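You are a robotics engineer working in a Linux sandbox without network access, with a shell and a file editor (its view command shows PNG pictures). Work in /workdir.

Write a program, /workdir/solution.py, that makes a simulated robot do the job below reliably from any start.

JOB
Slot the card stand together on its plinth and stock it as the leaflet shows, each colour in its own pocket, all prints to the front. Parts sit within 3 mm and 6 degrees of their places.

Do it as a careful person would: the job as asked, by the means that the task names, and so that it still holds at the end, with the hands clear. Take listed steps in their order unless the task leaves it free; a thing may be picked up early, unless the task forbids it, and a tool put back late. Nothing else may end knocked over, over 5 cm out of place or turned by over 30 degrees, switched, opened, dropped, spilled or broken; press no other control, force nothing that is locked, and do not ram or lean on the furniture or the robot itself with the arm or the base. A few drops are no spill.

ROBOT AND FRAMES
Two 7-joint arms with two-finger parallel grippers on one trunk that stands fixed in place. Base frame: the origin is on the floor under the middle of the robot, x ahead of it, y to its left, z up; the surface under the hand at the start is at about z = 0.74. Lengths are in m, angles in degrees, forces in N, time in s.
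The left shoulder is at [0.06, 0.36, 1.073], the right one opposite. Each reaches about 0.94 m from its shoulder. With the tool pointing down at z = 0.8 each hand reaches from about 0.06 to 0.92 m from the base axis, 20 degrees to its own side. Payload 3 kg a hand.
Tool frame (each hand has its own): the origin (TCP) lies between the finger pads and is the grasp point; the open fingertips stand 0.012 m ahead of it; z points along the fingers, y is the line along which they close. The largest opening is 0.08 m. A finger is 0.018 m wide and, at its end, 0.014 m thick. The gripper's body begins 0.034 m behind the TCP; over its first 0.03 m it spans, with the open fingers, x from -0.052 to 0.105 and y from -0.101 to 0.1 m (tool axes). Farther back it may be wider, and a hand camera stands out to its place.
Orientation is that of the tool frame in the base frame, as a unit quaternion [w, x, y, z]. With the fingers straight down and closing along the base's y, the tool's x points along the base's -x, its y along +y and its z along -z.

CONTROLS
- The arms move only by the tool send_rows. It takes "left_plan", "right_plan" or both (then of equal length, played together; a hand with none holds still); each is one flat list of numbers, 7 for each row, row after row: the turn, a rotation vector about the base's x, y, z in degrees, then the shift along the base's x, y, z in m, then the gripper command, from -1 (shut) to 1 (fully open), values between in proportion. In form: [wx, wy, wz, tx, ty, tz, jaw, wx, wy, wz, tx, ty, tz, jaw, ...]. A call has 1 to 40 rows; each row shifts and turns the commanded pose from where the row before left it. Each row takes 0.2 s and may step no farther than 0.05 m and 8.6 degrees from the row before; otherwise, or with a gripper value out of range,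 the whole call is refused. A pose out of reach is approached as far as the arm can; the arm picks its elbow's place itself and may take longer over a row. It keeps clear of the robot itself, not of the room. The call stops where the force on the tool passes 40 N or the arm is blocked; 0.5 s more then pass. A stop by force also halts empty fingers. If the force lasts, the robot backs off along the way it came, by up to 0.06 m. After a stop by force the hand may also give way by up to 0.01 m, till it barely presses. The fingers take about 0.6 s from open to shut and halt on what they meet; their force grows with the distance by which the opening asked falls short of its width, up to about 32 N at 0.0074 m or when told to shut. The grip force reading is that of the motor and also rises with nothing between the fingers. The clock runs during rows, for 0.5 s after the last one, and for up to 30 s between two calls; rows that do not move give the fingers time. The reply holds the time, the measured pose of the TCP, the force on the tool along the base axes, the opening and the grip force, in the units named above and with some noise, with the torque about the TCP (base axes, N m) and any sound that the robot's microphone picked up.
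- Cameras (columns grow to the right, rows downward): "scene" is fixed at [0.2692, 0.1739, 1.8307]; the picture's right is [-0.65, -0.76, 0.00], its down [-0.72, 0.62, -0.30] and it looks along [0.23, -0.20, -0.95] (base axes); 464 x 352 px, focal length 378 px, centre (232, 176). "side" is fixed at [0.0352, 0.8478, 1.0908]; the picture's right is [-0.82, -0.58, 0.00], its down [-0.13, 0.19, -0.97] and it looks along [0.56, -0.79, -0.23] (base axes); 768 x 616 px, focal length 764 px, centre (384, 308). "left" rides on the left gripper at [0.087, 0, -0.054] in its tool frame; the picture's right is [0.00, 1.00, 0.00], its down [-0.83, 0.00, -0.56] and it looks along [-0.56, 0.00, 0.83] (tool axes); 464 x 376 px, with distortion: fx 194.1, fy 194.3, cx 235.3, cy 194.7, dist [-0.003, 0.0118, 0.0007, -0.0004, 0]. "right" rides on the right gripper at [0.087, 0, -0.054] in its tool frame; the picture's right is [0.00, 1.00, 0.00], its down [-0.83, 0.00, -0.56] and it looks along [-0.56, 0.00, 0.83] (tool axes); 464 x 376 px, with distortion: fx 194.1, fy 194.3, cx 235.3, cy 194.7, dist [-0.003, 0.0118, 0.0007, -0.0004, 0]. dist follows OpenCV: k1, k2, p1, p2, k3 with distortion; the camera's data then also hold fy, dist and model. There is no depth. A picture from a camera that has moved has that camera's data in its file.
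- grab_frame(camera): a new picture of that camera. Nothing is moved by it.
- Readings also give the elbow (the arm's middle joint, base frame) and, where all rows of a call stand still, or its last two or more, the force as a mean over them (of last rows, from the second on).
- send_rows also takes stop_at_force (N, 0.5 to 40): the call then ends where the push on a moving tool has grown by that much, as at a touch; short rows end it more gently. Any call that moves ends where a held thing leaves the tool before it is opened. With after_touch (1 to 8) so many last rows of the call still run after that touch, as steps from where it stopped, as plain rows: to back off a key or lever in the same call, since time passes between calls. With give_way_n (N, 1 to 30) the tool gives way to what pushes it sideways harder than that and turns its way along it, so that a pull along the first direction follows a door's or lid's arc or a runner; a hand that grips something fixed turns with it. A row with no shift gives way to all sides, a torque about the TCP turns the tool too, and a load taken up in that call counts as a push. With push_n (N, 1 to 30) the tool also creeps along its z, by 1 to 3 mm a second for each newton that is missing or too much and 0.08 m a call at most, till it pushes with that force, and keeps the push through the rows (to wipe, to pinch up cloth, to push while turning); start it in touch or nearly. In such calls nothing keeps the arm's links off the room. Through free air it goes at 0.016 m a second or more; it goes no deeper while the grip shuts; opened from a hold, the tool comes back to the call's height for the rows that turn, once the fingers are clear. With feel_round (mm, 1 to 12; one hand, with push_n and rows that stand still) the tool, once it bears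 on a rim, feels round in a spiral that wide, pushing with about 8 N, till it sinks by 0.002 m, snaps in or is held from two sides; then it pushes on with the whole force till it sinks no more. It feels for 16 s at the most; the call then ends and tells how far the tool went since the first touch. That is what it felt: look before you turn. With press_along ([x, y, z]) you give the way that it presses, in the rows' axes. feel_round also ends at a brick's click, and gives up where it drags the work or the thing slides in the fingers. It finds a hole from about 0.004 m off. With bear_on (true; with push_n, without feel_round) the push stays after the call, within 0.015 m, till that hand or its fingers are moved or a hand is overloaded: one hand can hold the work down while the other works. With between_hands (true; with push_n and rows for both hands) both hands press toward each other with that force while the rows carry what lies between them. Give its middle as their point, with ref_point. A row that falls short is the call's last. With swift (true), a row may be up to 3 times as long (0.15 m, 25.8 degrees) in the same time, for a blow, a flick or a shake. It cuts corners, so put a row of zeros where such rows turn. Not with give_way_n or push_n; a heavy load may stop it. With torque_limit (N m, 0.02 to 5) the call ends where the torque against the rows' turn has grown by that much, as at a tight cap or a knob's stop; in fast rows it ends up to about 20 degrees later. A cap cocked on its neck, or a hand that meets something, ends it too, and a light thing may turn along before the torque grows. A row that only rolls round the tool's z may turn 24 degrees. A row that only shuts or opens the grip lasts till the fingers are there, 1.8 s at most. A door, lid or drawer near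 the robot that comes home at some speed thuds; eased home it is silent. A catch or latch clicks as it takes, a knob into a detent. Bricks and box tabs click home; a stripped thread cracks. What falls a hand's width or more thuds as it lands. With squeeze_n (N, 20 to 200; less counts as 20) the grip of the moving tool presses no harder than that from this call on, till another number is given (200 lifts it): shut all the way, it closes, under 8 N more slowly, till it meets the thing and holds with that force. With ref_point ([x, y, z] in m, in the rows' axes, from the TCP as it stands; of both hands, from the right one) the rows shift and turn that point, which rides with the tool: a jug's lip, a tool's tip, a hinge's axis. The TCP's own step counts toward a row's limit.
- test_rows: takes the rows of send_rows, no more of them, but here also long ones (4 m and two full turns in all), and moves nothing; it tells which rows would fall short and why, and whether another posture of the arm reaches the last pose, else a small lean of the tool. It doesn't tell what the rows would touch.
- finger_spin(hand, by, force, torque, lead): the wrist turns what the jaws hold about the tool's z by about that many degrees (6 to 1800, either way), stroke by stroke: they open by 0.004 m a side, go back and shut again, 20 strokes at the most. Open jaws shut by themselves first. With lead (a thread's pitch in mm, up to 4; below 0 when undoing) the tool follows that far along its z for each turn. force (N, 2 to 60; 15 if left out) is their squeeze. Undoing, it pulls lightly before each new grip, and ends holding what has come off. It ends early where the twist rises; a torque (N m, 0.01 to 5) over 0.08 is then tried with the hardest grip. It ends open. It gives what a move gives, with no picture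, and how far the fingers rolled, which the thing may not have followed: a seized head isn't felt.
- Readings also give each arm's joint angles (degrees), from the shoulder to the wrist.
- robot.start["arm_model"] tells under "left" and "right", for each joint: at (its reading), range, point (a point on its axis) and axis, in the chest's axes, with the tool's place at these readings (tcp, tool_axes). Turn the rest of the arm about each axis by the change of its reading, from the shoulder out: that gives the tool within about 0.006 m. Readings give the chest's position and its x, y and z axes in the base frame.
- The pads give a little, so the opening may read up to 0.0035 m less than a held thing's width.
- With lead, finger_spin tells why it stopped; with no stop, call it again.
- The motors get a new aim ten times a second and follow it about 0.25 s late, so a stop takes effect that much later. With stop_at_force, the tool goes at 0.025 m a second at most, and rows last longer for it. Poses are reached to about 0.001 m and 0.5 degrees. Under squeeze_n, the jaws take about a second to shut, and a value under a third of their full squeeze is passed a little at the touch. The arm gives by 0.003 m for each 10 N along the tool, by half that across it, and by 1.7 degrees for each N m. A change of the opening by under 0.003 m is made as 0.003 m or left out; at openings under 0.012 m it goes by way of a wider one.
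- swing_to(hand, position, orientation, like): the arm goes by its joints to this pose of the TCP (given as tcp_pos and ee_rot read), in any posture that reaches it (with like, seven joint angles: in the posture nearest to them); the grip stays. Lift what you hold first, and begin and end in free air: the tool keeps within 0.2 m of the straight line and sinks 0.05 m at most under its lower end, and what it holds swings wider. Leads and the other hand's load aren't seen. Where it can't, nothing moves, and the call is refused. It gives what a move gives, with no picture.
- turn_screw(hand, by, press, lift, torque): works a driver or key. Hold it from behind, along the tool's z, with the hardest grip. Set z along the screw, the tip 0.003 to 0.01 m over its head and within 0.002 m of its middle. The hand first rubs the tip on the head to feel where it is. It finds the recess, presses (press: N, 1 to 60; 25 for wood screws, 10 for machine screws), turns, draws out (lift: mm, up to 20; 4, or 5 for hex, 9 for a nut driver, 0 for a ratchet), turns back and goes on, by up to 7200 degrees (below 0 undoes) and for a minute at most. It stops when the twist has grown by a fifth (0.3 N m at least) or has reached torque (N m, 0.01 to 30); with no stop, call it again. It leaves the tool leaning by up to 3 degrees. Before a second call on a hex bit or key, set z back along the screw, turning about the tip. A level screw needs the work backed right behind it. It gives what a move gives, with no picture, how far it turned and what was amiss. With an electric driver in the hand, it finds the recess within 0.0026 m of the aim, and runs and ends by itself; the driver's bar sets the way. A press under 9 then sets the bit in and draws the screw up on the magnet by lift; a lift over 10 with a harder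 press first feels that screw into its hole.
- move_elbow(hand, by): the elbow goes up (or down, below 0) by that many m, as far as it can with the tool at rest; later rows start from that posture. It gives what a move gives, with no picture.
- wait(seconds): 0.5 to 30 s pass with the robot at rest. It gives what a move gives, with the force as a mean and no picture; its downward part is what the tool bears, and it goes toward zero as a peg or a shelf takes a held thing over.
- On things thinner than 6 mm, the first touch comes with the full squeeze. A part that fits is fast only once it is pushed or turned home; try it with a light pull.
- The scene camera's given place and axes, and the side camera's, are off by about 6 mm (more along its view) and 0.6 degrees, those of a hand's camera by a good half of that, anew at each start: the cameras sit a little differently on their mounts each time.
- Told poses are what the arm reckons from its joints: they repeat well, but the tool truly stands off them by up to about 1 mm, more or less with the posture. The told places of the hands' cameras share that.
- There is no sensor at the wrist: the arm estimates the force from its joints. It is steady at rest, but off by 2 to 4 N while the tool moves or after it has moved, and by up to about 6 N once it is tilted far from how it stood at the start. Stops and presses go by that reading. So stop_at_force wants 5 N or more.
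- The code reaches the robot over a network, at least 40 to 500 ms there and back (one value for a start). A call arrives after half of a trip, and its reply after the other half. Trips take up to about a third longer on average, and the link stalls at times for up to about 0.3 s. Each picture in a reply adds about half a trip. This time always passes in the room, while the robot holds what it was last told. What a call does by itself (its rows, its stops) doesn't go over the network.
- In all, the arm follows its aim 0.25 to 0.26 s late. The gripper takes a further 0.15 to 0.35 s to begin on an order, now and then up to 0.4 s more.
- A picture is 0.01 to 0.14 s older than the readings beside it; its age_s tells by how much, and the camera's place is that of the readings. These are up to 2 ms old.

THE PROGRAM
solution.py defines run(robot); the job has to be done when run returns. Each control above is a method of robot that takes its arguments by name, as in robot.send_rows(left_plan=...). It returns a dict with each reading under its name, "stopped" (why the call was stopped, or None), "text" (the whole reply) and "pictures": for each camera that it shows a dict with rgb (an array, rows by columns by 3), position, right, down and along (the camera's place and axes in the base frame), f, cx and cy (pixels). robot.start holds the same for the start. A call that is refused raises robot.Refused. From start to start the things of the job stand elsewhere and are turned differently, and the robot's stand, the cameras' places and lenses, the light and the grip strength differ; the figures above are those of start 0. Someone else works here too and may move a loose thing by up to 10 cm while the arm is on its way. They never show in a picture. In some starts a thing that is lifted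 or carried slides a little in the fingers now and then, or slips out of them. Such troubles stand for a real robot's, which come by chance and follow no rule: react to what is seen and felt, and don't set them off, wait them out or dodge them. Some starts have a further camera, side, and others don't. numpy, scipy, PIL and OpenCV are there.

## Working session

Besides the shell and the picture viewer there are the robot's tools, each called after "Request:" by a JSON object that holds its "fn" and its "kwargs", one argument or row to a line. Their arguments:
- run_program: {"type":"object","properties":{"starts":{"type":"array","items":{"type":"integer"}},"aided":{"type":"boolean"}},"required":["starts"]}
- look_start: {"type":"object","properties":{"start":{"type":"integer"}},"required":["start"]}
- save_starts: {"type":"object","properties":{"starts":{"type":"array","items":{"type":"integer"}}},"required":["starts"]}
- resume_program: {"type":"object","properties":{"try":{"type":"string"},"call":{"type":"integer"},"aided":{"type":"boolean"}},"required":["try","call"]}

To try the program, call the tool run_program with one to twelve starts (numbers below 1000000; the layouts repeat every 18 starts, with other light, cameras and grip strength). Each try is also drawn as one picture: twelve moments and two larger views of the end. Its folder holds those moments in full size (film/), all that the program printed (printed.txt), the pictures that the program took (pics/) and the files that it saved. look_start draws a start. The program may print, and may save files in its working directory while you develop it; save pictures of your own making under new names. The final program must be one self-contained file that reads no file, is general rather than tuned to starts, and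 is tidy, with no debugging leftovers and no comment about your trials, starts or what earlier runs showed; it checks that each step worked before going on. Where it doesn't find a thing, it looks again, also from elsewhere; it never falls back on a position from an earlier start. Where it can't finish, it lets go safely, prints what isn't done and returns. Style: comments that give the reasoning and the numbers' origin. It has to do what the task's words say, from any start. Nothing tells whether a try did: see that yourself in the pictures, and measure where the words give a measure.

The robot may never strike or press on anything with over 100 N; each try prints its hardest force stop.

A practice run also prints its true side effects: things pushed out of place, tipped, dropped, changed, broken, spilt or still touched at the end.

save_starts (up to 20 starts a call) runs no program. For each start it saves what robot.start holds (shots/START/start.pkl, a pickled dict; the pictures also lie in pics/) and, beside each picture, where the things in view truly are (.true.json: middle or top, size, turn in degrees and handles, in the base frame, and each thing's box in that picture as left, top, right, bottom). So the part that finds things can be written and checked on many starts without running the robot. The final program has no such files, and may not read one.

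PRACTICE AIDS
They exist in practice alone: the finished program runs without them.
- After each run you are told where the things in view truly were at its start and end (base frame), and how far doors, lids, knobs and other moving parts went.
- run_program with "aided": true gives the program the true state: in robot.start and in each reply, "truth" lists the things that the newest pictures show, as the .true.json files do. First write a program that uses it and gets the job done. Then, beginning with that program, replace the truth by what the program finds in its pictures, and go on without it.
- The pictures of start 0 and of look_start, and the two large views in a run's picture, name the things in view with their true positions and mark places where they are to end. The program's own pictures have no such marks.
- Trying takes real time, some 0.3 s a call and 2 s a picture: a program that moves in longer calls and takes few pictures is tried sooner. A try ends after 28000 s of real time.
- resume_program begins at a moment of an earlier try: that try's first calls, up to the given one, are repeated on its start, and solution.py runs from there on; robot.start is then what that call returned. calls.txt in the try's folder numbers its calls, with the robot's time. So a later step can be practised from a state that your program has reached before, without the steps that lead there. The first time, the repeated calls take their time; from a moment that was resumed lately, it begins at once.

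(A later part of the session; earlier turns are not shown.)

```bash
cd /workdir && cat src/j_job.py
```

```text
# ---------------------------------------------------------------- handling the parts

STAND_OFF = 55  # mm before a grasp; no part reaches more than 30 mm past the TCP toward the palm
TOUCH = 9       # N; the force reading strays by 4 N, one way or the other as the arm turns back
DRAG = 7        # N; just more than the force reading can be off
HOME = 7.5      # mm; a part that hangs on an edge is at least 10 mm too high
# Where a part meets an edge it is tapped down at these offsets (mm, across and along its slot).
# A slot leaves 0.4 mm on either side, and the pictures are good to 1 mm, at worst to 3 mm.
RIM_TAPS = ((0.8, 0), (-0.8, 0), (0, 0), (1.6, 0), (-1.6, 0), (0, 1), (0, -1), (0.8, 1), (-0.8, -1),
            (0.8, -1), (-0.8, 1), (2.4, 0), (-2.4, 0))
NOTCH_TAPS = tuple((0, side * along) for along in (0.9, 1.8, 2.7, 3.6, 0.4, 1.3, 2.2) for side in (1, -1))


class Hands(Watch):
    """Picks parts up, sets them down and fits them into the stand."""

    def __init__(self, robot):
        super().__init__(robot)
        self.setbacks = []  # arms and tool poses that could not be reached

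    def approach(self, arm, before, tool):
        try:
            self.travel(arm, before, tool)
        except NoWay:
            self.setbacks.append((arm, tool))
            raise

    def pick(self, thing, move, views):
        arm, grasp = move.arm, move.grasp
        self.approach(arm, back(thing.T @ grasp.T, STAND_OFF), thing.T @ grasp.T)
        self.setbacks.append((arm, thing.T @ grasp.T))  # until the grasp has worked
        view = self.shoot(arm)
        play = self.play_of(thing, 1.5)
        if (self.still_there(thing, [view], play, refit=False) is False
                or not self.still_there(thing, views + [view], play)):
            raise Trouble(f"the {thing.name} has been moved")
        tool = thing.T @ grasp.T
        arm.jaws(move.opening)
        arm.line(back(tool, 40))
        deeper = self.reach_in(thing, move, tool)
        self.grip(thing, move)
        self.setbacks.pop()
        thing.local = shift(z=-deeper) @ inv(grasp.T)
        arm.line(raised(arm.aim, 40), step=10)
        self.check_hold(thing)

    @staticmethod
    def reach_in(thing, move, tool):
        """The last stretch to a grasp. A pinch goes as deep as the ground allows, up to 4 mm more;
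        returns how much that was."""
        arm, pinch = move.arm, move.grasp.pinch
        touched = arm.line(back(tool, -4 * pinch), step=5 - 2 * pinch, stop_at_force=TOUCH - 2 * pinch)
        deeper = pinch * (inv(tool) @ arm.tool)[2, 3] / MM
        if touched and (not pinch or deeper < -3):
            raise Trouble(f"the fingers met something at the {thing.name}")
        if pinch:  # the fingertips are to skim the ground, not drag it
            arm.line(back(arm.aim, max((inv(tool) @ arm.aim)[2, 3] / MM - deeper, 0.5)))
        return deeper

    @staticmethod
    def grip(thing, move):
        """Packs are cartons and get the softest grip; the rest is solid and needs a firm one."""
        arm = move.arm
        arm.grasp, arm.lifted = move.grasp, -arm.tool[2, :3]
        arm.jaws(0, squeeze_n=20 if thing.shape is PACK else 200)
        if not arm.holds:
            raise Trouble(f"the fingers missed the {thing.name}")
        thing.attach(arm)

    @staticmethod
    def check_hold(thing):
        if not thing.parent.holds:
            raise Trouble(f"the {thing.name} has slipped out")

    def recover(self):
        """After a trouble: notes what has left the hands, and takes them up and clear."""
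        for arm in self.arms:
            load = self.load(arm)
            # The robot may report a slip only now, as a stop of the first move.
            with contextlib.suppress(Trouble):
                if load and not arm.holds:
                    self.lose(load)
                    arm.jaws(min(arm.grasp.width + 10, 80))
                    arm.line(raised(arm.aim, 50), step=15)
                elif (load or arm.opening) and self.room_to_things(arm, arm.joints, self.obstacles())[0] > 12:
                    continue
                elif load:
                    lifts = [raised(arm.aim, mm) for mm in range(10, 140, 10)]
                    room = self.room_to_things(arm, arm.model.solve(lifts, arm.joints)[0], self.obstacles())
                    arm.line(lifts[np.argmax(room > 12)], step=8)
                else:
                    arm.jaws(max(arm.opening, min(arm.gap + 10, 80)))
                    arm.line(back(arm.aim, STAND_OFF), step=10)

    @staticmethod
    def grip_play(thing, height=0.03):
        """The pads fix a part across the fingers; between them it can shift and turn. Its height
        keeps to the guess, since one rim of a 5 mm edge is easily taken for the other.
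        A pinch fixes nothing so well."""
        if thing.parent.grasp.pinch:
            return spread(2, 2.5)
        across, upward = abs(thing.local[1, :3]) > 0.7, abs(thing.T[2, :3]) > 0.7
        # Of the sign little more than its foot shows, which hardly tells a shift from a tilt.
        mm, degrees, height = (1.5, 1.2, 0.8) if thing.shape is SIGN else (2.5, 3, height)
        return spread(np.select([across, upward], [0.4, height], mm), np.where(across, degrees, 0.25))

    def find_in_hand(self, thing, views):
        """A part can turn between the pads, and slide by more than a fit spans: as far as the
        fingers reach over it, the way its weight pulls now or did when it was lifted."""
        arm, slides = thing.parent, [turn("y", 7), turn("y", -7)]
        for down in np.unique(np.round([-arm.tool[2, :3], arm.lifted], 1), axis=0):
            slides += [shift(*down * [mm, 0, mm]) for mm in (5.5, 11, 16.5, 21, 25, 29, -5.5)]
        # The sign's dark slot would pass for its foot; feel_foot sees to that part.
        rivals = [slide @ thing.local for slide in slides if thing.shape is not SIGN]
        self.best_guess(thing, views, self.grip_play(thing), rivals, self.grip_play(thing, 1))

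    def feel_foot(self, sign, goal):
        """A touch on the plinth, just before the sign's slot, tells how far it has slid down."""
        arm = sign.parent
        spot = self.scene.plinth.T @ shift(4, -5, SLOT_DEPTH) @ goal @ inv(sign.local)
        arm.line(raised(spot, 20))
        self.lower(arm, spot)
        slid = (arm.tool[2, 3] - spot[2, 3]) / MM + 0.5  # the pads stay pressed by 0.5 mm
        if slid > 2:
            sign.local = inv(arm.tool) @ raised(sign.T, -slid)
        arm.line(raised(arm.aim, 8))

    def measure(self, thing, arms):
        """Fits the stand and a part at it to a picture from each hand, the one that holds first."""
        plinth, views = self.scene.plinth, [self.shoot(arm) for arm in arms]
        held = thing.parent in self.arms
        seated = [part for part in self.scene.family(plinth) if part is not plinth and part is not thing]
        before = {part: part.local for part in seated + [plinth]}
        free = {plinth: STAND_PLAY, thing: self.grip_play(thing) if held else seat_play(thing),
                **{view.stand: spread(1, 0.15) for view in views[1:]},
                **{part: spread(0.3, 0.2) for part in seated}}
        sight = fit(views, [plinth, thing] + seated, free, self.scene.known())
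        if sight[thing][0] < 0.85:
            (self.find_in_hand if held else self.find_in_seat)(thing, views)
            sight = fit(views, [plinth, thing] + seated, free, self.scene.known(), (2, 1.5, 1.5))
        for part in seated:
            part.local = before[part]
        if share_of([sight[part] for part in before]) < 0.55:
            plinth.local = before[plinth]
            raise StandMoved("the stand is not as it was")
        if sight[thing][0] < 0.5:
            raise Trouble(f"the {thing.name} is not as it should be")
        return views

    def heights(self, thing, goal):
        """How far (mm) above its seat a part clears all of the stand, and the rim of its slot."""
        plinth, lifts = self.scene.plinth, np.arange(0, 130)
        stand = solids_of(self.scene.family(plinth))
        over = stand.clearance(thing.shape.boxes, [plinth.T @ shift(0, 0, lift) @ goal for lift in lifts])
        aside = stand.clearance(thing.shape.boxes, [plinth.T @ shift(2, -4.5, lift) @ goal for lift in lifts])
        return lifts[np.argmax(over > 6 * MM)], lifts[np.argmax(aside > 0)]

    def post_watcher(self, thing, tools):
        """The holding hand sees the part edge-on; the other one looks across its fingers.
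        Returns the arms whose cameras see the part."""
        arm, across = thing.parent, tools[0][:3, 1]
        marks = outline(thing, tools[0] @ thing.local)
        far_out = abs((marks - marks.mean(0)) @ np.cross(across, [0, 0, 1]))
        try:
            self.look_at(self.other(arm), marks[far_out >= np.median(far_out)], 0.18,
                         lambda d: 2 * min(abs(d @ across), 0.65), arm.model.solve(tools, arm.joints)[0])
        except NoWay:
            return [arm]
        return [arm, self.other(arm)]

    @staticmethod
    def lower(arm, tool):
        """Down till the part bears on something, which should be at this pose of the tool.
        The arm gives by 3 mm before the force tells. Says whether it did."""
        if arm.line(raised(tool, -7), step=2, stop_at_force=TOUCH):
            return True
        arm.line(tool)
        return False

    def tap_in(self, thing, taps, depth):
        """Taps a part that has met an edge down at one offset after another, till it sinks."""
        arm = thing.parent
        stuck, (along, across) = arm.aim, self.scene.plinth.T[:3, :2].T
        if thing.shape is CHEEK:
            along, across = across, along
        for a, b in taps:
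            spot = pose((a * across + b * along) * MM) @ stuck
            arm.line(raised(arm.aim, 4), raised(spot, 4), raised(spot, 2))
            self.lower(arm, raised(spot, -depth))
            if arm.tool[2, 3] < stuck[2, 3] - 4 * MM:
                break

    def insert(self, thing, move):
        arm, plinth = move.arm, self.scene.plinth
        goal = inv(plinth.T) @ move.goal
        clear, rim = self.heights(thing, goal)
        foot = np.array([thing.shape.low, thing.shape.low * [-1, -1, 1]])  # two opposite corners
        nudge, home = np.zeros(3), HOME

        def tool(up, rearward=0.0):
            return plinth.T @ shift(0, rearward, up) @ goal @ pose(nudge) @ inv(thing.local)

        def errors():
            return put(inv(plinth.T @ goal) @ thing.T, foot) - foot

        def height():
            return errors()[:, 2].max() / MM

        self.approach(arm, tool(max(clear + 15, 100)), tool(0))
        self.check_hold(thing)
        if self.still_there(plinth, [self.shoot(arm)], spread((2, 2, 1), (0.1, 0.1, 1)), refit=False) is False:
            raise StandMoved("the stand has been moved")
        arm.line(tool(clear + 15))
        arms = self.post_watcher(thing, [tool(rim), tool(0), tool(clear + 15), back(tool(0), STAND_OFF)])
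        self.measure(thing, arms)
        if thing.shape is SIGN:
            self.feel_foot(thing, goal)
        else:
            # Risers and boards behind a part rise higher than those before it, so it keeps shy of them.
            arm.line(tool(clear + 10, -1.5))
            if arm.line(tool(rim + 8, -1.5), step=4, stop_at_force=TOUCH):
                arm.line(raised(arm.aim, 6))
        for _ in range(4):
            self.measure(thing, arms)
            arm.line(tool(height()), tool(height() - 1.5))
            if not self.lower(arm, tool(0)) or height() > 2.5:
                self.measure(thing, arms)
            tilt = np.diff(errors()[:, 2])[0]
            if thing.shape is PACK:
                # A pack has 3.5 mm of room on either side, and turns in its soft grip on what it meets.
                nudge[0] -= np.clip(tilt, -2.5 * MM, 2.5 * MM)
            elif abs(tilt) < 4 * MM:
                # A board first enters the cheeks' notches, and then its own have to meet the cheeks.
                stages = [(RIM_TAPS, home, np.inf)]
                if thing in self.scene.boards:
                    stages = [(RIM_TAPS, BOARD_NOTCH + 7, np.inf), (NOTCH_TAPS, home, BOARD_NOTCH + 7)]
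                for taps, low, high in stages:
                    if low < height() < high:
                        # Once it has hung, it must come clearly lower than that to count as home.
                        home = min(home, height() - 3)
                        self.tap_in(thing, taps, height())
            if height() < home:
                break
            arm.line(raised(arm.aim, max(rim + 8 - errors()[:, 2].min() / MM, 6)), step=5)
        else:
            raise Trouble(f"the {thing.name} does not go in")
        # Let go, it sinks straight down and stands level; a slot leaves it no play to speak of.
        settled = goal @ pose(errors().mean(0) * [1, 1, 0] * (thing not in self.scene.racked))
        self.let_go(thing, move, plinth)
        thing.local = settled
        views = self.measure(thing, arms)
        for _ in range(2):
            off = (thing.T - plinth.T @ goal)[:3, 3] * [1, 1, 0]
            if thing in self.scene.racked or np.linalg.norm(off) < 1.4 * MM:
                break
            self.centre(thing, move, off)
            views = self.measure(thing, arms)
        return views

    def centre(self, thing, move, off):
        """Takes a part again just as it was let go, and moves it back by what it stands off its seat.
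        Across the fingers the pads do about half of that by themselves."""
        arm, centred = move.arm, inv(thing.parent.T) @ pose(-off) @ thing.T
        self.reach_in(thing, move, back(arm.aim, -STAND_OFF))
        self.grip(thing, move)
        across = arm.aim[:3, 1]
        tool = pose(across * (off @ across) / 2 - off) @ arm.aim
        arm.line(raised(arm.aim, 5), raised(tool, 5))
        self.lower(arm, tool)
        self.let_go(thing, move, self.scene.plinth)
        thing.local = centred

    def drag(self, thing, move):
        arm, tool = move.arm, thing.T @ move.grasp.T
        self.approach(arm, raised(tool, STAND_OFF), tool)
        if self.still_there(thing, [self.shoot(arm)], self.play_of(thing, 1.5), refit=False) is False:
            raise Trouble(f"the {thing.name} has been moved")
        arm.jaws(0)
        arm.line(raised(tool, 12))
        if not arm.line(raised(tool, -9), step=1, stop_at_force=TOUCH - 2):
            raise Trouble(f"the fingers missed the {thing.name}")
        # The robot keeps up a light push, and so follows the part down off whatever it rests on.
        way = put(move.goal - thing.T, thing.shape.middle) * [1, 1, 0]
        arm.line(arm.aim, arm.aim, pose(way) @ arm.aim, step=2.5, push_n=DRAG)
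        thing.local, arm.aim = move.goal, arm.tool
        arm.line(raised(arm.aim, STAND_OFF), step=15)

    def set_down(self, thing, move):
        arm = move.arm

        def tool(up):
            return raised(move.goal, up) @ inv(thing.local)

        self.approach(arm, tool(35), tool(0))
< truncated lines 295-504 >
...[0]), ("x", [90, -90]), ("y", [90, -90]), ("y", [180])):
            turns = [turn(axis, angle) for angle in angles]
            rests = [T for T in self.rest_poses(thing, turns, False) if apart(T, thing.T)[0] > 50 or thing.parent]
            for move in self.options(thing, self.start_of(thing), rests, obstacles) if rests else []:
                return move
        return None

    def slides(self, thing):
        """Poses that a part can slide to, 20 to 160 mm along the table, without meeting anything.
        Once it is clear of all that could prop it up, it lies flat on the table."""
        obstacles, flat, found = Solids(self.standing(thing)), levelled(thing), []
        flat[2, 3] += TABLE - put(flat, thing.shape.corners)[:, 2].min()
        for way in np.arange(0, 360, 20) * DEG:
            shifts = np.array([shift(mm * np.cos(way), mm * np.sin(way)) for mm in range(0, 170, 10)])
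            room = obstacles.clearance(thing.shape.boxes, raised(shifts @ thing.T, 3))
            inside = self.scene.on_table(put(thing.T, thing.shape.middle) + shifts[:, :3, 3])
            free = (room > min(room[0], 0) - MM) & (inside >= min(inside[0], 0.05))
            shifts = shifts[:np.argmin(np.r_[free, False])][2::2]
            clear = obstacles.clearance(thing.shape.boxes, shifts @ flat) > 3 * MM
            found += [T @ (flat if drops else thing.T) for T, drops in zip(shifts, clear)]
        return found

    def ease(self, thing, poses, obstacles):
        """For each pose of a part, how many of about 50 grasps the arms could get at."""
        grasps = [g for g in grasps_for(thing.shape) + pinches_for(thing.shape) if -(thing.T @ g.T)[2, 2] > STEEP]
        grasps = grasps[::len(grasps) // 100 * 2 + 1]
        tools = np.array([T @ grasp.T for T in poses for grasp in grasps]).reshape(-1, 4, 4)
        widths = np.tile([grasp.width + grasp.spare for grasp in grasps], len(poses))
        costs = np.array([self.rate(arm, tools, widths, obstacles, (10,))[0] for arm in self.arms])
        return (costs < np.inf).reshape(2, len(poses), len(grasps)).sum((0, 2))

    def dragging(self, thing):
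        """A move that drags a lying part to where it is easier to grasp, or None.
        Shut fingertips pressed on its middle need far less room than any grasp."""
        points, normals = thing.shape.skin(12)
        top = points[normals @ thing.T[2, :3] > 0.75 * np.linalg.norm(normals, axis=1)]
        if thing.parent or thing.T[2, 2] > 0.7 or not len(top):
            return None
        obstacles, goals = self.obstacles(thing), np.array([thing.T] + self.slides(thing))
        spots = goals[:, :3] @ np.r_[top[np.linalg.norm(top - top.mean(0), axis=1).argmin()], 1]
        tools = np.array([pose(spots[0]) @ turn("z", yaw) @ turn("y", lean) @ back(DOWN, 12 + abs(lean) / 6)
                          for yaw in range(0, 360, 20) for lean in (0, 20, -20)])
        # Each 0.1 m of the way has to be worth another grasp.
        gain = self.ease(thing, goals, obstacles) - 10 * np.linalg.norm(spots - spots[0], axis=1)
        for k in np.argsort(-gain)[:min((gain > gain[0]).sum(), 20)]:
            costs = np.array([sum(self.rate(arm, pose(share * (spots[k] - spots[0])) @ tools, np.zeros(len(tools)),
                                            obstacles, (6,))[0] for share in (0, 0.33, 0.67, 1))
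                              for arm in self.arms])
            if costs.min() < np.inf:
                arm, tool = np.unravel_index(costs.argmin(), costs.shape)
                return Move(0, self.arms[arm], Grasp(inv(thing.T) @ tools[tool], 0, 0), goals[k], 0, 0)
        return None

    def unblock(self, thing, plan, depth=2):
        """The part to move first, and its move: `plan` for the thing itself if that gives one,
        else a drag, else a move of a neighbour without which the plan would work."""
        move = plan() or self.dragging(thing)
        if move:
            return thing, move
        for blockers in self.neighbours(thing) if depth and thing.parent not in self.arms else ():
            if plan(*blockers):
                for other in blockers:
                    with contextlib.suppress(NoWay):
                        return self.unblock(other, functools.partial(self.aside, other), depth - 1)
        raise NoWay(f"there is no way to grasp the {thing.name}")

    def neighbours(self, thing):
        """Groups of parts that may be in the way of a thing, the fewest and nearest first: loose ones,
        then those in the rack, then packs that are already in their pockets."""
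        scene = self.scene
        places = [thing.T[:3, 3], scene.plinth.T[:3, 3]]
        racked = [part for part in scene.racked if part.parent is scene.rack]
        for parts in (self.loose_things(), racked, [pack for pack in scene.packs if pack.parent is scene.plinth]):
            others = sorted((other for other in parts if other is not thing),
                            key=lambda other: np.linalg.norm(other.T[:3, 3] - places, axis=1).min())
            for count in (1, 2, 3, 5):
                yield from itertools.combinations(others[:max(count, 5 - count)], min(count, len(others)) or 1)

    def next_move(self, thing, seat):
        """The part to move next so as to seat this one, and its move."""
        held = next((load for load in map(self.load, self.arms) if load), None)
        stand = Solids([(STAND_SPACE, self.scene.plinth.T)])
        strays = [other for other in self.loose_things()
                  if other is not thing and stand.clearance(other.shape.boxes, other.T)[0] < 0]
        if held is thing or not (held or strays):
            return self.unblock(thing, functools.partial(self.first_move, thing, self.goals(thing, seat)))
        stray = held or max(strays, key=lambda other: other.T[2, 3])
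        return self.unblock(stray, functools.partial(self.aside, stray))

    def goals(self, thing, seat):
        both_ways = thing in self.scene.boards + self.scene.shelves
        return [self.scene.plinth.T @ seat @ turn("z", yaw) for yaw in (0, 180)[:1 + both_ways]]


# ---------------------------------------------------------------- the job

class Job(Planner):
    def __init__(self, robot):
        super().__init__(robot)
        self.done = []  # parts and their seats

    def is_seated(self, thing, seat):
        """Within the task's 3 mm and 6 degrees, less what the pictures may be off."""
        middle = pose(thing.shape.middle)
        return thing.parent is self.scene.plinth and any(
            mm < 2.8 and degrees < 4.5 for mm, degrees in
            (apart(goal @ middle, thing.T @ middle) for goal in self.goals(thing, seat)))

    def advance(self, thing, seat):
        """One move that brings a part nearer to its seat."""
        for lost in [part for part in self.scene.things if part.local is None]:
            self.search(lost)
        try:
            moved, move = self.next_move(thing, seat)
        except NoWay:
            if not any(map(self.load, self.arms)):  # things may not lie as they were last seen
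                self.review(self.inspect(thing, self.arm_for(thing.T[:3, 3])), thing)
            moved, move = self.next_move(thing, seat)
        if moved.parent not in self.arms:
            views = self.inspect(moved, move.arm)
            self.review(views, moved)
            if self.is_seated(thing, seat):
                return
            seen, (moved, move) = moved, self.next_move(thing, seat)
            views = views if moved is seen else self.inspect(moved, move.arm)
            if not move.grasp.width:
                return self.drag(moved, move)
            self.pick(moved, move, views)
        if moved is thing and any(apart(move.goal, goal)[0] < 10 for goal in self.goals(thing, seat)):
            views = self.insert(thing, move)
            if thing.shape is PACK:
                self.read_label(thing, move.arm, views)
            if thing.shape is SIGN:  # the hand that put it in hides most of it
                self.inspect(thing, move.arm)
            if thing in self.scene.racked and self.is_seated(thing, seat):
                # A slot leaves less play than the measurement has error.
                thing.local = min((seat, seat @ turn("z", 180)), key=lambda T: apart(T, thing.local)[1])
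        elif put(move.goal, moved.shape.middle)[2] > MID_AIR - 0.01:
            self.hand_over(moved, move, self.goals(thing, seat))
        else:
            self.set_down(moved, move)

    def hand_over(self, board, move, goals):
        giver, taker = move.arm, self.other(move.arm)
        self.approach(giver, *[move.goal @ inv(board.local)] * 2)
        self.check_hold(board)
        views = [self.shoot(giver)] + self.look_round(
            taker, outline(board), 0.22, 2, lambda d: min(abs(d @ board.T[:3, 1]), 0.6), [giver.joints])
        # Caught by a notch it turns by up to 20 degrees, and its weight may make it droop.
        turns = [turn("z", a) @ turn("y", b) for a in range(-20, 21, 5) for b in (0, 7, -7)]
        self.best_guess(board, views, spread(3, 4), [T @ board.local for T in turns], spread(3, 4))
        if not self.still_there(board, views, spread(2, 2)):
            raise Trouble(f"the {board.name} is not as it should be")
        take = self.taking(taker, board, board.T, giver.joints, goals, self.obstacles(board), 5)
        if not (take and self.go_round(taker, back(board.T @ take.grasp.T, 90),
                                       taker.model.solve(board.T @ take.grasp.T)[0][0])):
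            self.setbacks.append((giver, giver.tool))
            raise NoWay(f"the {taker.name} hand cannot get at the {board.name}")
        self.still_there(board, views + [self.shoot(taker)], spread(2, 2))
        taker.jaws(take.opening)
        self.check_hold(board)
        self.reach_in(board, take, board.T @ take.grasp.T)
        self.grip(board, take)
        board.local = inv(take.grasp.T)
        giver.jaws(giver.gap + 6)  # no wider, or the finger in the notch would push the board
        giver.line(back(giver.aim, 90), step=15)

    def put_away(self):
        for load in filter(None, map(self.load, self.arms)):
            self.set_down(*self.unblock(load, functools.partial(self.aside, load)))

    def attempt(self, step, *arguments):
        """Tries a step up to three times; there is nothing more to be done if it keeps failing."""
        for _ in range(3):
            try:
                return step(*arguments)
            except Trouble:
                self.recover()

    def install(self, thing, seat):
        troubles, thing.seat = [], seat
        for _ in range(30):
            try:
                self.advance(thing, seat)
                if self.is_seated(thing, seat):
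                    return
            except Trouble as trouble:
                troubles.append(str(trouble))
                repeats = troubles.count(str(trouble))
                self.recover()
                if len(troubles) >= 12 or repeats >= 6:
                    raise
                if isinstance(trouble, StandMoved):
                    self.search_base(self.scene.plinth)
                elif repeats % 2 == 0:  # the way the part is held may be to blame
                    self.attempt(self.put_away)
        raise Trouble(f"the {thing.name} does not come to sit in its place")

    def steps(self):
        """Parts and their seats in the leaflet's order. Where it leaves a choice, among the shelves
        and between the packs of a row, the one that is easiest to get at comes first."""
        scene, places = self.scene, seats()
        yield from zip(scene.cheeks + scene.boards, places)
        shelves = list(scene.shelves)
        for seat in places[8:5:-1]:
            shelf, _ = self.easiest([(shelf, seat) for shelf in shelves])
            shelves.remove(shelf)
            yield shelf, seat
        yield scene.sign, places[9]
        for row in (0, 2, 4):
            pair = list(zip(self.stock[row:row + 2], places[10 + row:]))
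            first = self.easiest(pair)
            yield from sorted(pair, key=lambda step: step[0] is not first[0])

    def easiest(self, steps):
        def cost(step):
            thing = step[0]
            return self.route(thing, thing.T, self.goals(*step), self.obstacles(thing), 0)[0]

        return min(steps, key=cost)

    def check_stand(self):
        """A last look at the whole stand from the front, and a closer one at what seems amiss."""
        plinth, views = self.scene.plinth, []
        front = -plinth.T[:3, 1]
        marks = np.concatenate([outline(thing) for thing in self.stock + [self.scene.sign]])
        for arm in self.arms:
            views += self.look_round(arm, marks, 0.24, 1, lambda d: 2 * min(d @ front, 0.6))
        parts = [thing for thing, _ in self.done]
        free = {plinth: STAND_PLAY, **{thing: spread(0.3, 0.2) for thing in parts},
                **{view.stand: spread(1, 0.15) for view in views}}
        before = [thing.local for thing in parts]
        sight = fit(views, [plinth] + parts, free, self.scene.known())
        for thing, local in zip(parts, before):
            thing.local = local
        for thing in self.scene.shelves + self.stock:
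            if sight[thing][1] > 25:
                self.find_in_seat(thing, views)
        for pack in self.stock:
            self.scene.read_print(pack, views)
        for thing, seat in self.done:
            if sight[thing][0] < 0.4 and sight[thing][1] > 40 or not self.is_seated(thing, seat):
                self.inspect(thing, self.arm_for(thing.T[:3, 3]))

    def unseated(self):
        return [(thing, seat) for thing, seat in self.done if not self.is_seated(thing, seat)]

    def build(self):
        for yaw in (0, 35, -35):
            try:
                self.survey(yaw)
                break
            except Trouble:
                self.recover()
                if yaw < 0:
                    raise
        for step in self.steps():
            self.install(*step)
            self.done.append(step)
        self.check_stand()
        for _ in range(12):  # to get at one part, others may have to come out again
            if not self.unseated():
                return
            self.install(*self.unseated()[0])
        raise Trouble("parts keep coming out of their places")

    def left_over(self):
        scene = self.scene
        seated = [thing for thing, seat in self.done if self.is_seated(thing, seat)]
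        return [thing.name for thing in scene.racked + scene.shelves + scene.packs if thing not in seated]

    def stand_clear(self):
        """Puts down what a hand still holds, and takes both hands away."""
        self.attempt(self.put_away)
        for arm in self.arms:
            self.attempt(self.park, arm)


def run(robot):
    job = Job(robot)
    try:
        job.build()
    except Trouble as trouble:
        print(f"Stopped, since {trouble}. Not done: {', '.join(job.left_over()) or 'the last check'}.")
    job.stand_clear()
```

```bash
cd /workdir && sed -n 288,506p src/j_job.py
```

```text
    def set_down(self, thing, move):
        arm = move.arm

        def tool(up):
            return raised(move.goal, up) @ inv(thing.local)

        self.approach(arm, tool(35), tool(0))
        self.check_hold(thing)
        # A flat part stands only if it is put down within 2 degrees of upright. A grasp keeps it
        # truer than pictures tell; after a pinch it takes two of them.
        if move.grasp.pinch:
            arms = self.post_watcher(thing, [tool(35), tool(0), back(tool(0), STAND_OFF)])
            self.find_in_hand(thing, [self.shoot(each) for each in arms])
        elif thing not in self.scene.racked:
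            self.find_in_hand(thing, [self.shoot(arm)])
        arm.line(tool(30))
        if not self.lower(arm, tool(0)):
            self.lower(arm, tool(-8))
        self.let_go(thing, move, None)
        thing.local[2, 3] = move.goal[2, 3]  # however it hung in the fingers, it now stands on the ground

    def let_go(self, thing, move, base):
        self.check_hold(thing)
        move.arm.jaws(move.release)
        thing.attach(base)
        move.arm.line(back(move.arm.aim, STAND_OFF), step=15)


# ---------------------------------------------------------------- planning the moves

# In the plinth's frame: what the finished stand takes up, and where the hands work at it.
STAND_SPACE = boxes_mm([[-104, 104, -92, 92, 1, 200]])
WORK_SPACE = boxes_mm([[-150, 150, -270, 110, -16, 200]])
MID_AIR = TABLE + 0.3  # a board held here clears the finished stand and the leaflet
LEAN = 9               # degrees; three times what a cheek needs to keep leaning one way


class Planner(Hands):
    """Works out which arm is to move which part, by which grasp, and where to."""

    def rate(self, arm, tools, widths, obstacles, plays):
        """For tool poses round a part: a cost (infinite if the hand cannot come, open and lift there)
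        and the best opening, which exceeds the part's width by one of the `plays`."""
        costs, openings = np.full(len(tools), np.inf), np.zeros(len(tools))
        steep = -tools[:, 2, 2] > STEEP
        for width, play in itertools.product(np.unique(widths), plays):
            opening, some = min(width + play, 80), np.nonzero(steep & (widths == width))[0]
            room = np.full(len(some), 40.0)
            for gap, stage in ((opening, tools), (width, tools), (opening, back(tools, 18)),
                               (opening, back(tools, 45)), (opening, raised(tools, 30))):
                if len(some):
                    room = np.minimum(room, obstacles.clearance(hand_boxes(gap), stage[some], 0.012) / MM)
                    some, room = some[room > 1], room[room > 1]
            cost = 3 / room + 3 / (opening - width)
            better = cost < costs[some]
            costs[some[better]], openings[some[better]] = cost[better], opening
        some = np.nonzero(costs < np.inf)[0]
        if len(some):
            postures, reach = arm.model.solve(tools[some])
            balls, radii = arm.model.balls(postures)
            free = (obstacles.to_points(balls).min(2) - radii).min(1) > 0.01
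            # Rows go well only near the usual posture: on the arm's own side, the elbow up.
            across = -arm.model.side * tools[some, 1, 3]
            odd = 8 * np.maximum(across - 0.15, 0) + np.maximum(abs(postures[:, 2]) / DEG - 25, 0) / 15
            for stage in (back(tools[some], STAND_OFF), raised(tools[some], 100)):
                postures, there = arm.model.solve(stage, postures)
                reach = np.minimum(reach, there)
                if (across > 0.1).any():
                    free &= self.room_between(arm, postures, self.parked[self.other(arm)]) > 10
            effort = 6 / np.maximum(reach, 3) + 1.5 * (1 + tools[some, 2, 2]) + odd
            costs[some] += np.where(free & (reach > 3), effort, np.inf)
        for tool in (tool for which, tool in self.setbacks if which is arm):
            costs += 4 * np.exp(-np.linalg.norm((tools - tool)[:, :3] * [3, 3, 3, 30], axis=(1, 2)))
        return costs, openings

    def moves(self, arm, thing, start, goals, obstacles):
        """The moves of a part from `start` to one of the goals in one grasp, the best first.
        Without a start, the arm has the part in its hand."""
        if start is None:
            grasps = [arm.grasp._replace(T=inv(thing.local), cost=0)] if thing.parent is arm else []
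        else:
            # Upright, a flat part is pinched only in order to lay it down.
            toppled = min(start[2, 2], goals[0][2, 2]) < 0.95
            grasps = grasps_for(thing.shape) + pinches_for(thing.shape) * int(toppled)
        holds = np.array([g.T for g in grasps]).reshape(-1, 4, 4)
        widths = np.array([g.width + g.spare for g in grasps])
        goals = np.asarray(goals)
        suits = (-(goals[:, None, 2, :3] * holds[:, :3, 2]).sum(2) > STEEP).any(0)
        costs, openings = np.where(suits, [g.cost for g in grasps], np.inf), np.zeros(len(grasps))
        if start is not None:
            more, openings[suits] = self.rate(arm, start @ holds[suits], widths[suits], obstacles, (18, 10, 6))
            costs[suits] += more
        best = [i for i in np.argsort(costs)[:max(3000 // len(goals), 24)] if costs[i] < np.inf]
        if not best:
            return []
        pairs = np.array(list(itertools.product(best, range(len(goals)))))
        more, releases = self.rate(arm, goals[pairs[:, 1]] @ holds[pairs[:, 0]], widths[pairs[:, 0]], obstacles, (10, 6))
        total = costs[pairs[:, 0]] + more
        return [Move(total[k], arm, grasps[pairs[k, 0]], goals[pairs[k, 1]], openings[pairs[k, 0]], releases[k])
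                for k in np.argsort(total) if total[k] < np.inf]

    def options(self, thing, start, goals, obstacles):
        """For each goal that one grasp can reach, the best move of either arm; the best first."""
        best = {}
        for move in sorted((m for arm in self.arms for m in self.moves(arm, thing, start, goals, obstacles)),
                           key=lambda move: move.cost):
            best.setdefault(move.goal.tobytes(), move)
        return list(best.values())

    def spots(self, thing, margin, brief):
        """Places with much room round them, `margin` inside or outside the tray's edge. The nearer
        to the plinth the better, since both arms reach well there; but where the hands have to work
        a part may stay only for a `brief` stop."""
        scene = self.scene
        places = np.insert(grid(Scene.REGION, 0.015).reshape(-1, 2), 2, TABLE + 0.01, axis=1)
        places = places[scene.on_table(places) > 0.09]
        room = np.minimum(solids_of(scene.known(thing, scene.tray)).to_points(places).min(1),
                          Solids([(WORK_SPACE, scene.plinth.T)]).to_points(places).min(1) + 0.04 + brief)
        inside, far = scene.on_tray(places), np.linalg.norm(places - scene.plinth.T[:3, 3], axis=1)
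        places[:, 2] = TABLE + TRAY.high[2] * (inside > 0)
        score = np.minimum(room, 0.13) + 0.3 * np.minimum(abs(inside), 0.07) + 0.25 * (1 - far)
        score[(abs(inside) < margin) | (room < margin + 0.015)] = 0
        chosen = []
        while len(chosen) < 7 and score.any():
            chosen.append(places[score.argmax()])
            score[np.linalg.norm(places - chosen[-1], axis=1) < 0.11] = 0
        return chosen

    def leaning(self, cheek):
        """A cheek topples from a tilt of 3 degrees, and the jolt of being let go can give it that.
        In these poses it stands on the rack, with its rear post leaning on the end of a board
        (under the rounded corner); a finger can then pass between the boards to its third step."""
        poses = [board.T @ turn("z", end) @ shift(101 + (height - 6) * np.tan(LEAN * DEG), 0, 0.4)
                 @ turn("y", -LEAN) @ turn("z", way) @ shift(y=-59)
                 for board, height in zip(self.scene.boards, BOARD_HEIGHT) if board.parent is self.scene.rack
                 for end in (0, 180) for way in (0, 180)]
        return [T for T in poses if self.obstacles(cheek).clearance(cheek.shape.boxes, raised(T, 8))[0] > 0]

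    def rest_poses(self, thing, turns, brief):
        """Poses for a part to be left in, level and clear of everything."""
        scene, obstacles, poses = self.scene, self.obstacles(thing, self.scene.tray), []
        for rest in resting(thing.shape, *turns):
            if thing.shape is CHEEK and rest[2, 2] > 0.9:
                poses += self.leaning(thing)
                continue
            margin = max(put(rest, thing.shape.corners)[:, :2].max(0).min() + 0.012, 0.03)
            for spot, yaw in itertools.product(self.spots(thing, margin, brief), range(0, 360, 30)):
                T = pose(spot) @ turn("z", yaw + heading(scene.tray.T)) @ rest
                corners = put(T, thing.shape.corners)
                inside = scene.on_tray(corners)
                level = inside.min() > 0 if spot[2] > TABLE else inside.max() < -0.01
                if level and obstacles.clearance(thing.shape.hull, raised(T, 12))[0] > 10 * MM:
                    poses.append(T)
        return poses

    def route(self, thing, start, goals, obstacles, stops):
        """The cost of getting a part to a goal with so many stops to regrasp it, and the first move.
        At the last stop it stands upright; at the one before it may lie on any side."""
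        if stops == 0:
            return next(((move.cost, move) for move in self.options(thing, start, goals, obstacles)), (np.inf, None))
        axes = {PACK: "xy", CHEEK: "y"}.get(thing.shape, "x")
        turns = [np.eye(4)] if stops == 1 else [turn(axis, angle) for axis in axes for angle in (90, -90)]
        rests, routes = self.rest_poses(thing, turns, True), []
        for move in (self.options(thing, start, rests, obstacles) if rests else [])[:12 * stops]:
            routes.append((move.cost + self.route(thing, move.goal, goals, obstacles, stops - 1)[0], move))
            if sum(cost < np.inf for cost, _ in routes) == 3:
                break
        return min(routes, key=lambda route: route[0], default=(np.inf, None))

    def start_of(self, thing):
        return None if thing.parent in self.arms else thing.T

    def first_move(self, thing, goals, *without):
        """The first move of the shortest good route, or None."""
        obstacles, start = self.obstacles(thing, *without), self.start_of(thing)
        direct, move = self.route(thing, start, goals, obstacles, 0)
        if thing.shape is PACK and not thing.read and thing.T[2, 2] < 0.9:
            direct = np.inf  # stood up first, it can be read
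        if move is None and thing.shape in BOARDS and thing.T[2, 2] < 0.95:
            return self.meeting(thing, goals, obstacles) or self.aside(thing, *without)
        # Beyond a cost of 5, a grasp is close to what the arm or the gaps allow. A flat part
        # topples easily, so it is put down only for more cause.
        for stops in (1, 2) if direct > 5 + 3 * (thing in self.scene.racked) else ():
            cost, other = self.route(thing, start, goals, obstacles, stops)
            if min(cost, direct) < np.inf:
                return move if direct < cost - 1 else other
        return move

    def meeting(self, board, goals, obstacles):
        """A pinched board cannot be stood up, as the hand would have to lie level. This move holds it
        out in mid-air, tilted half way, for the other hand to take. None if there is no such move."""
        places = [pose([0.52, y, MID_AIR]) @ turn("z", yaw) @ turn("x", tilt) @ pose(-board.shape.middle)
                  for y in (-0.07, 0.07) for yaw in range(0, 360, 30) for tilt in (50, -50, 58, -58)]
        routes = []
        for move in self.options(board, self.start_of(board), places, obstacles):
            posture = move.arm.model.solve(move.goal @ move.grasp.T)[0][0]
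            take = self.taking(self.other(move.arm), board, move.goal, posture, goals, obstacles, 15)
            routes += [(move.cost + take.cost, move)] if take else []
            if len(routes) == 4:
                break
        return min(routes, key=lambda route: route[0], default=(0, None))[1]

    def taking(self, arm, board, start, other_posture, goals, obstacles, room):
        """The move by which an arm takes a board from the other one, `room` mm clear of that."""
        moves = [move for move in self.moves(arm, board, start, goals, obstacles) if not move.grasp.pinch]
        if not moves:
            return None
        tools = start @ np.array([move.grasp.T for move in moves])
        postures = arm.model.solve(tools)[0]
        rooms = np.min([self.room_between(arm, stage, other_posture, board)
                        for stage in (postures, arm.model.solve(back(tools, 90), postures)[0])], 0)
        return next((move for move, mm in zip(moves, rooms) if mm > room), None)

    def aside(self, thing, *without):
        """A move that gets a part out of the way, or None."""
        obstacles = self.obstacles(thing, *without)
        for axis, angles in (("x", [0]), ("x", [90, -90]), ("y", [90, -90]), ("y", [180])):
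            turns = [turn(axis, angle) for angle in angles]
            rests = [T for T in self.rest_poses(thing, turns, False) if apart(T, thing.T)[0] > 50 or thing.parent]
```

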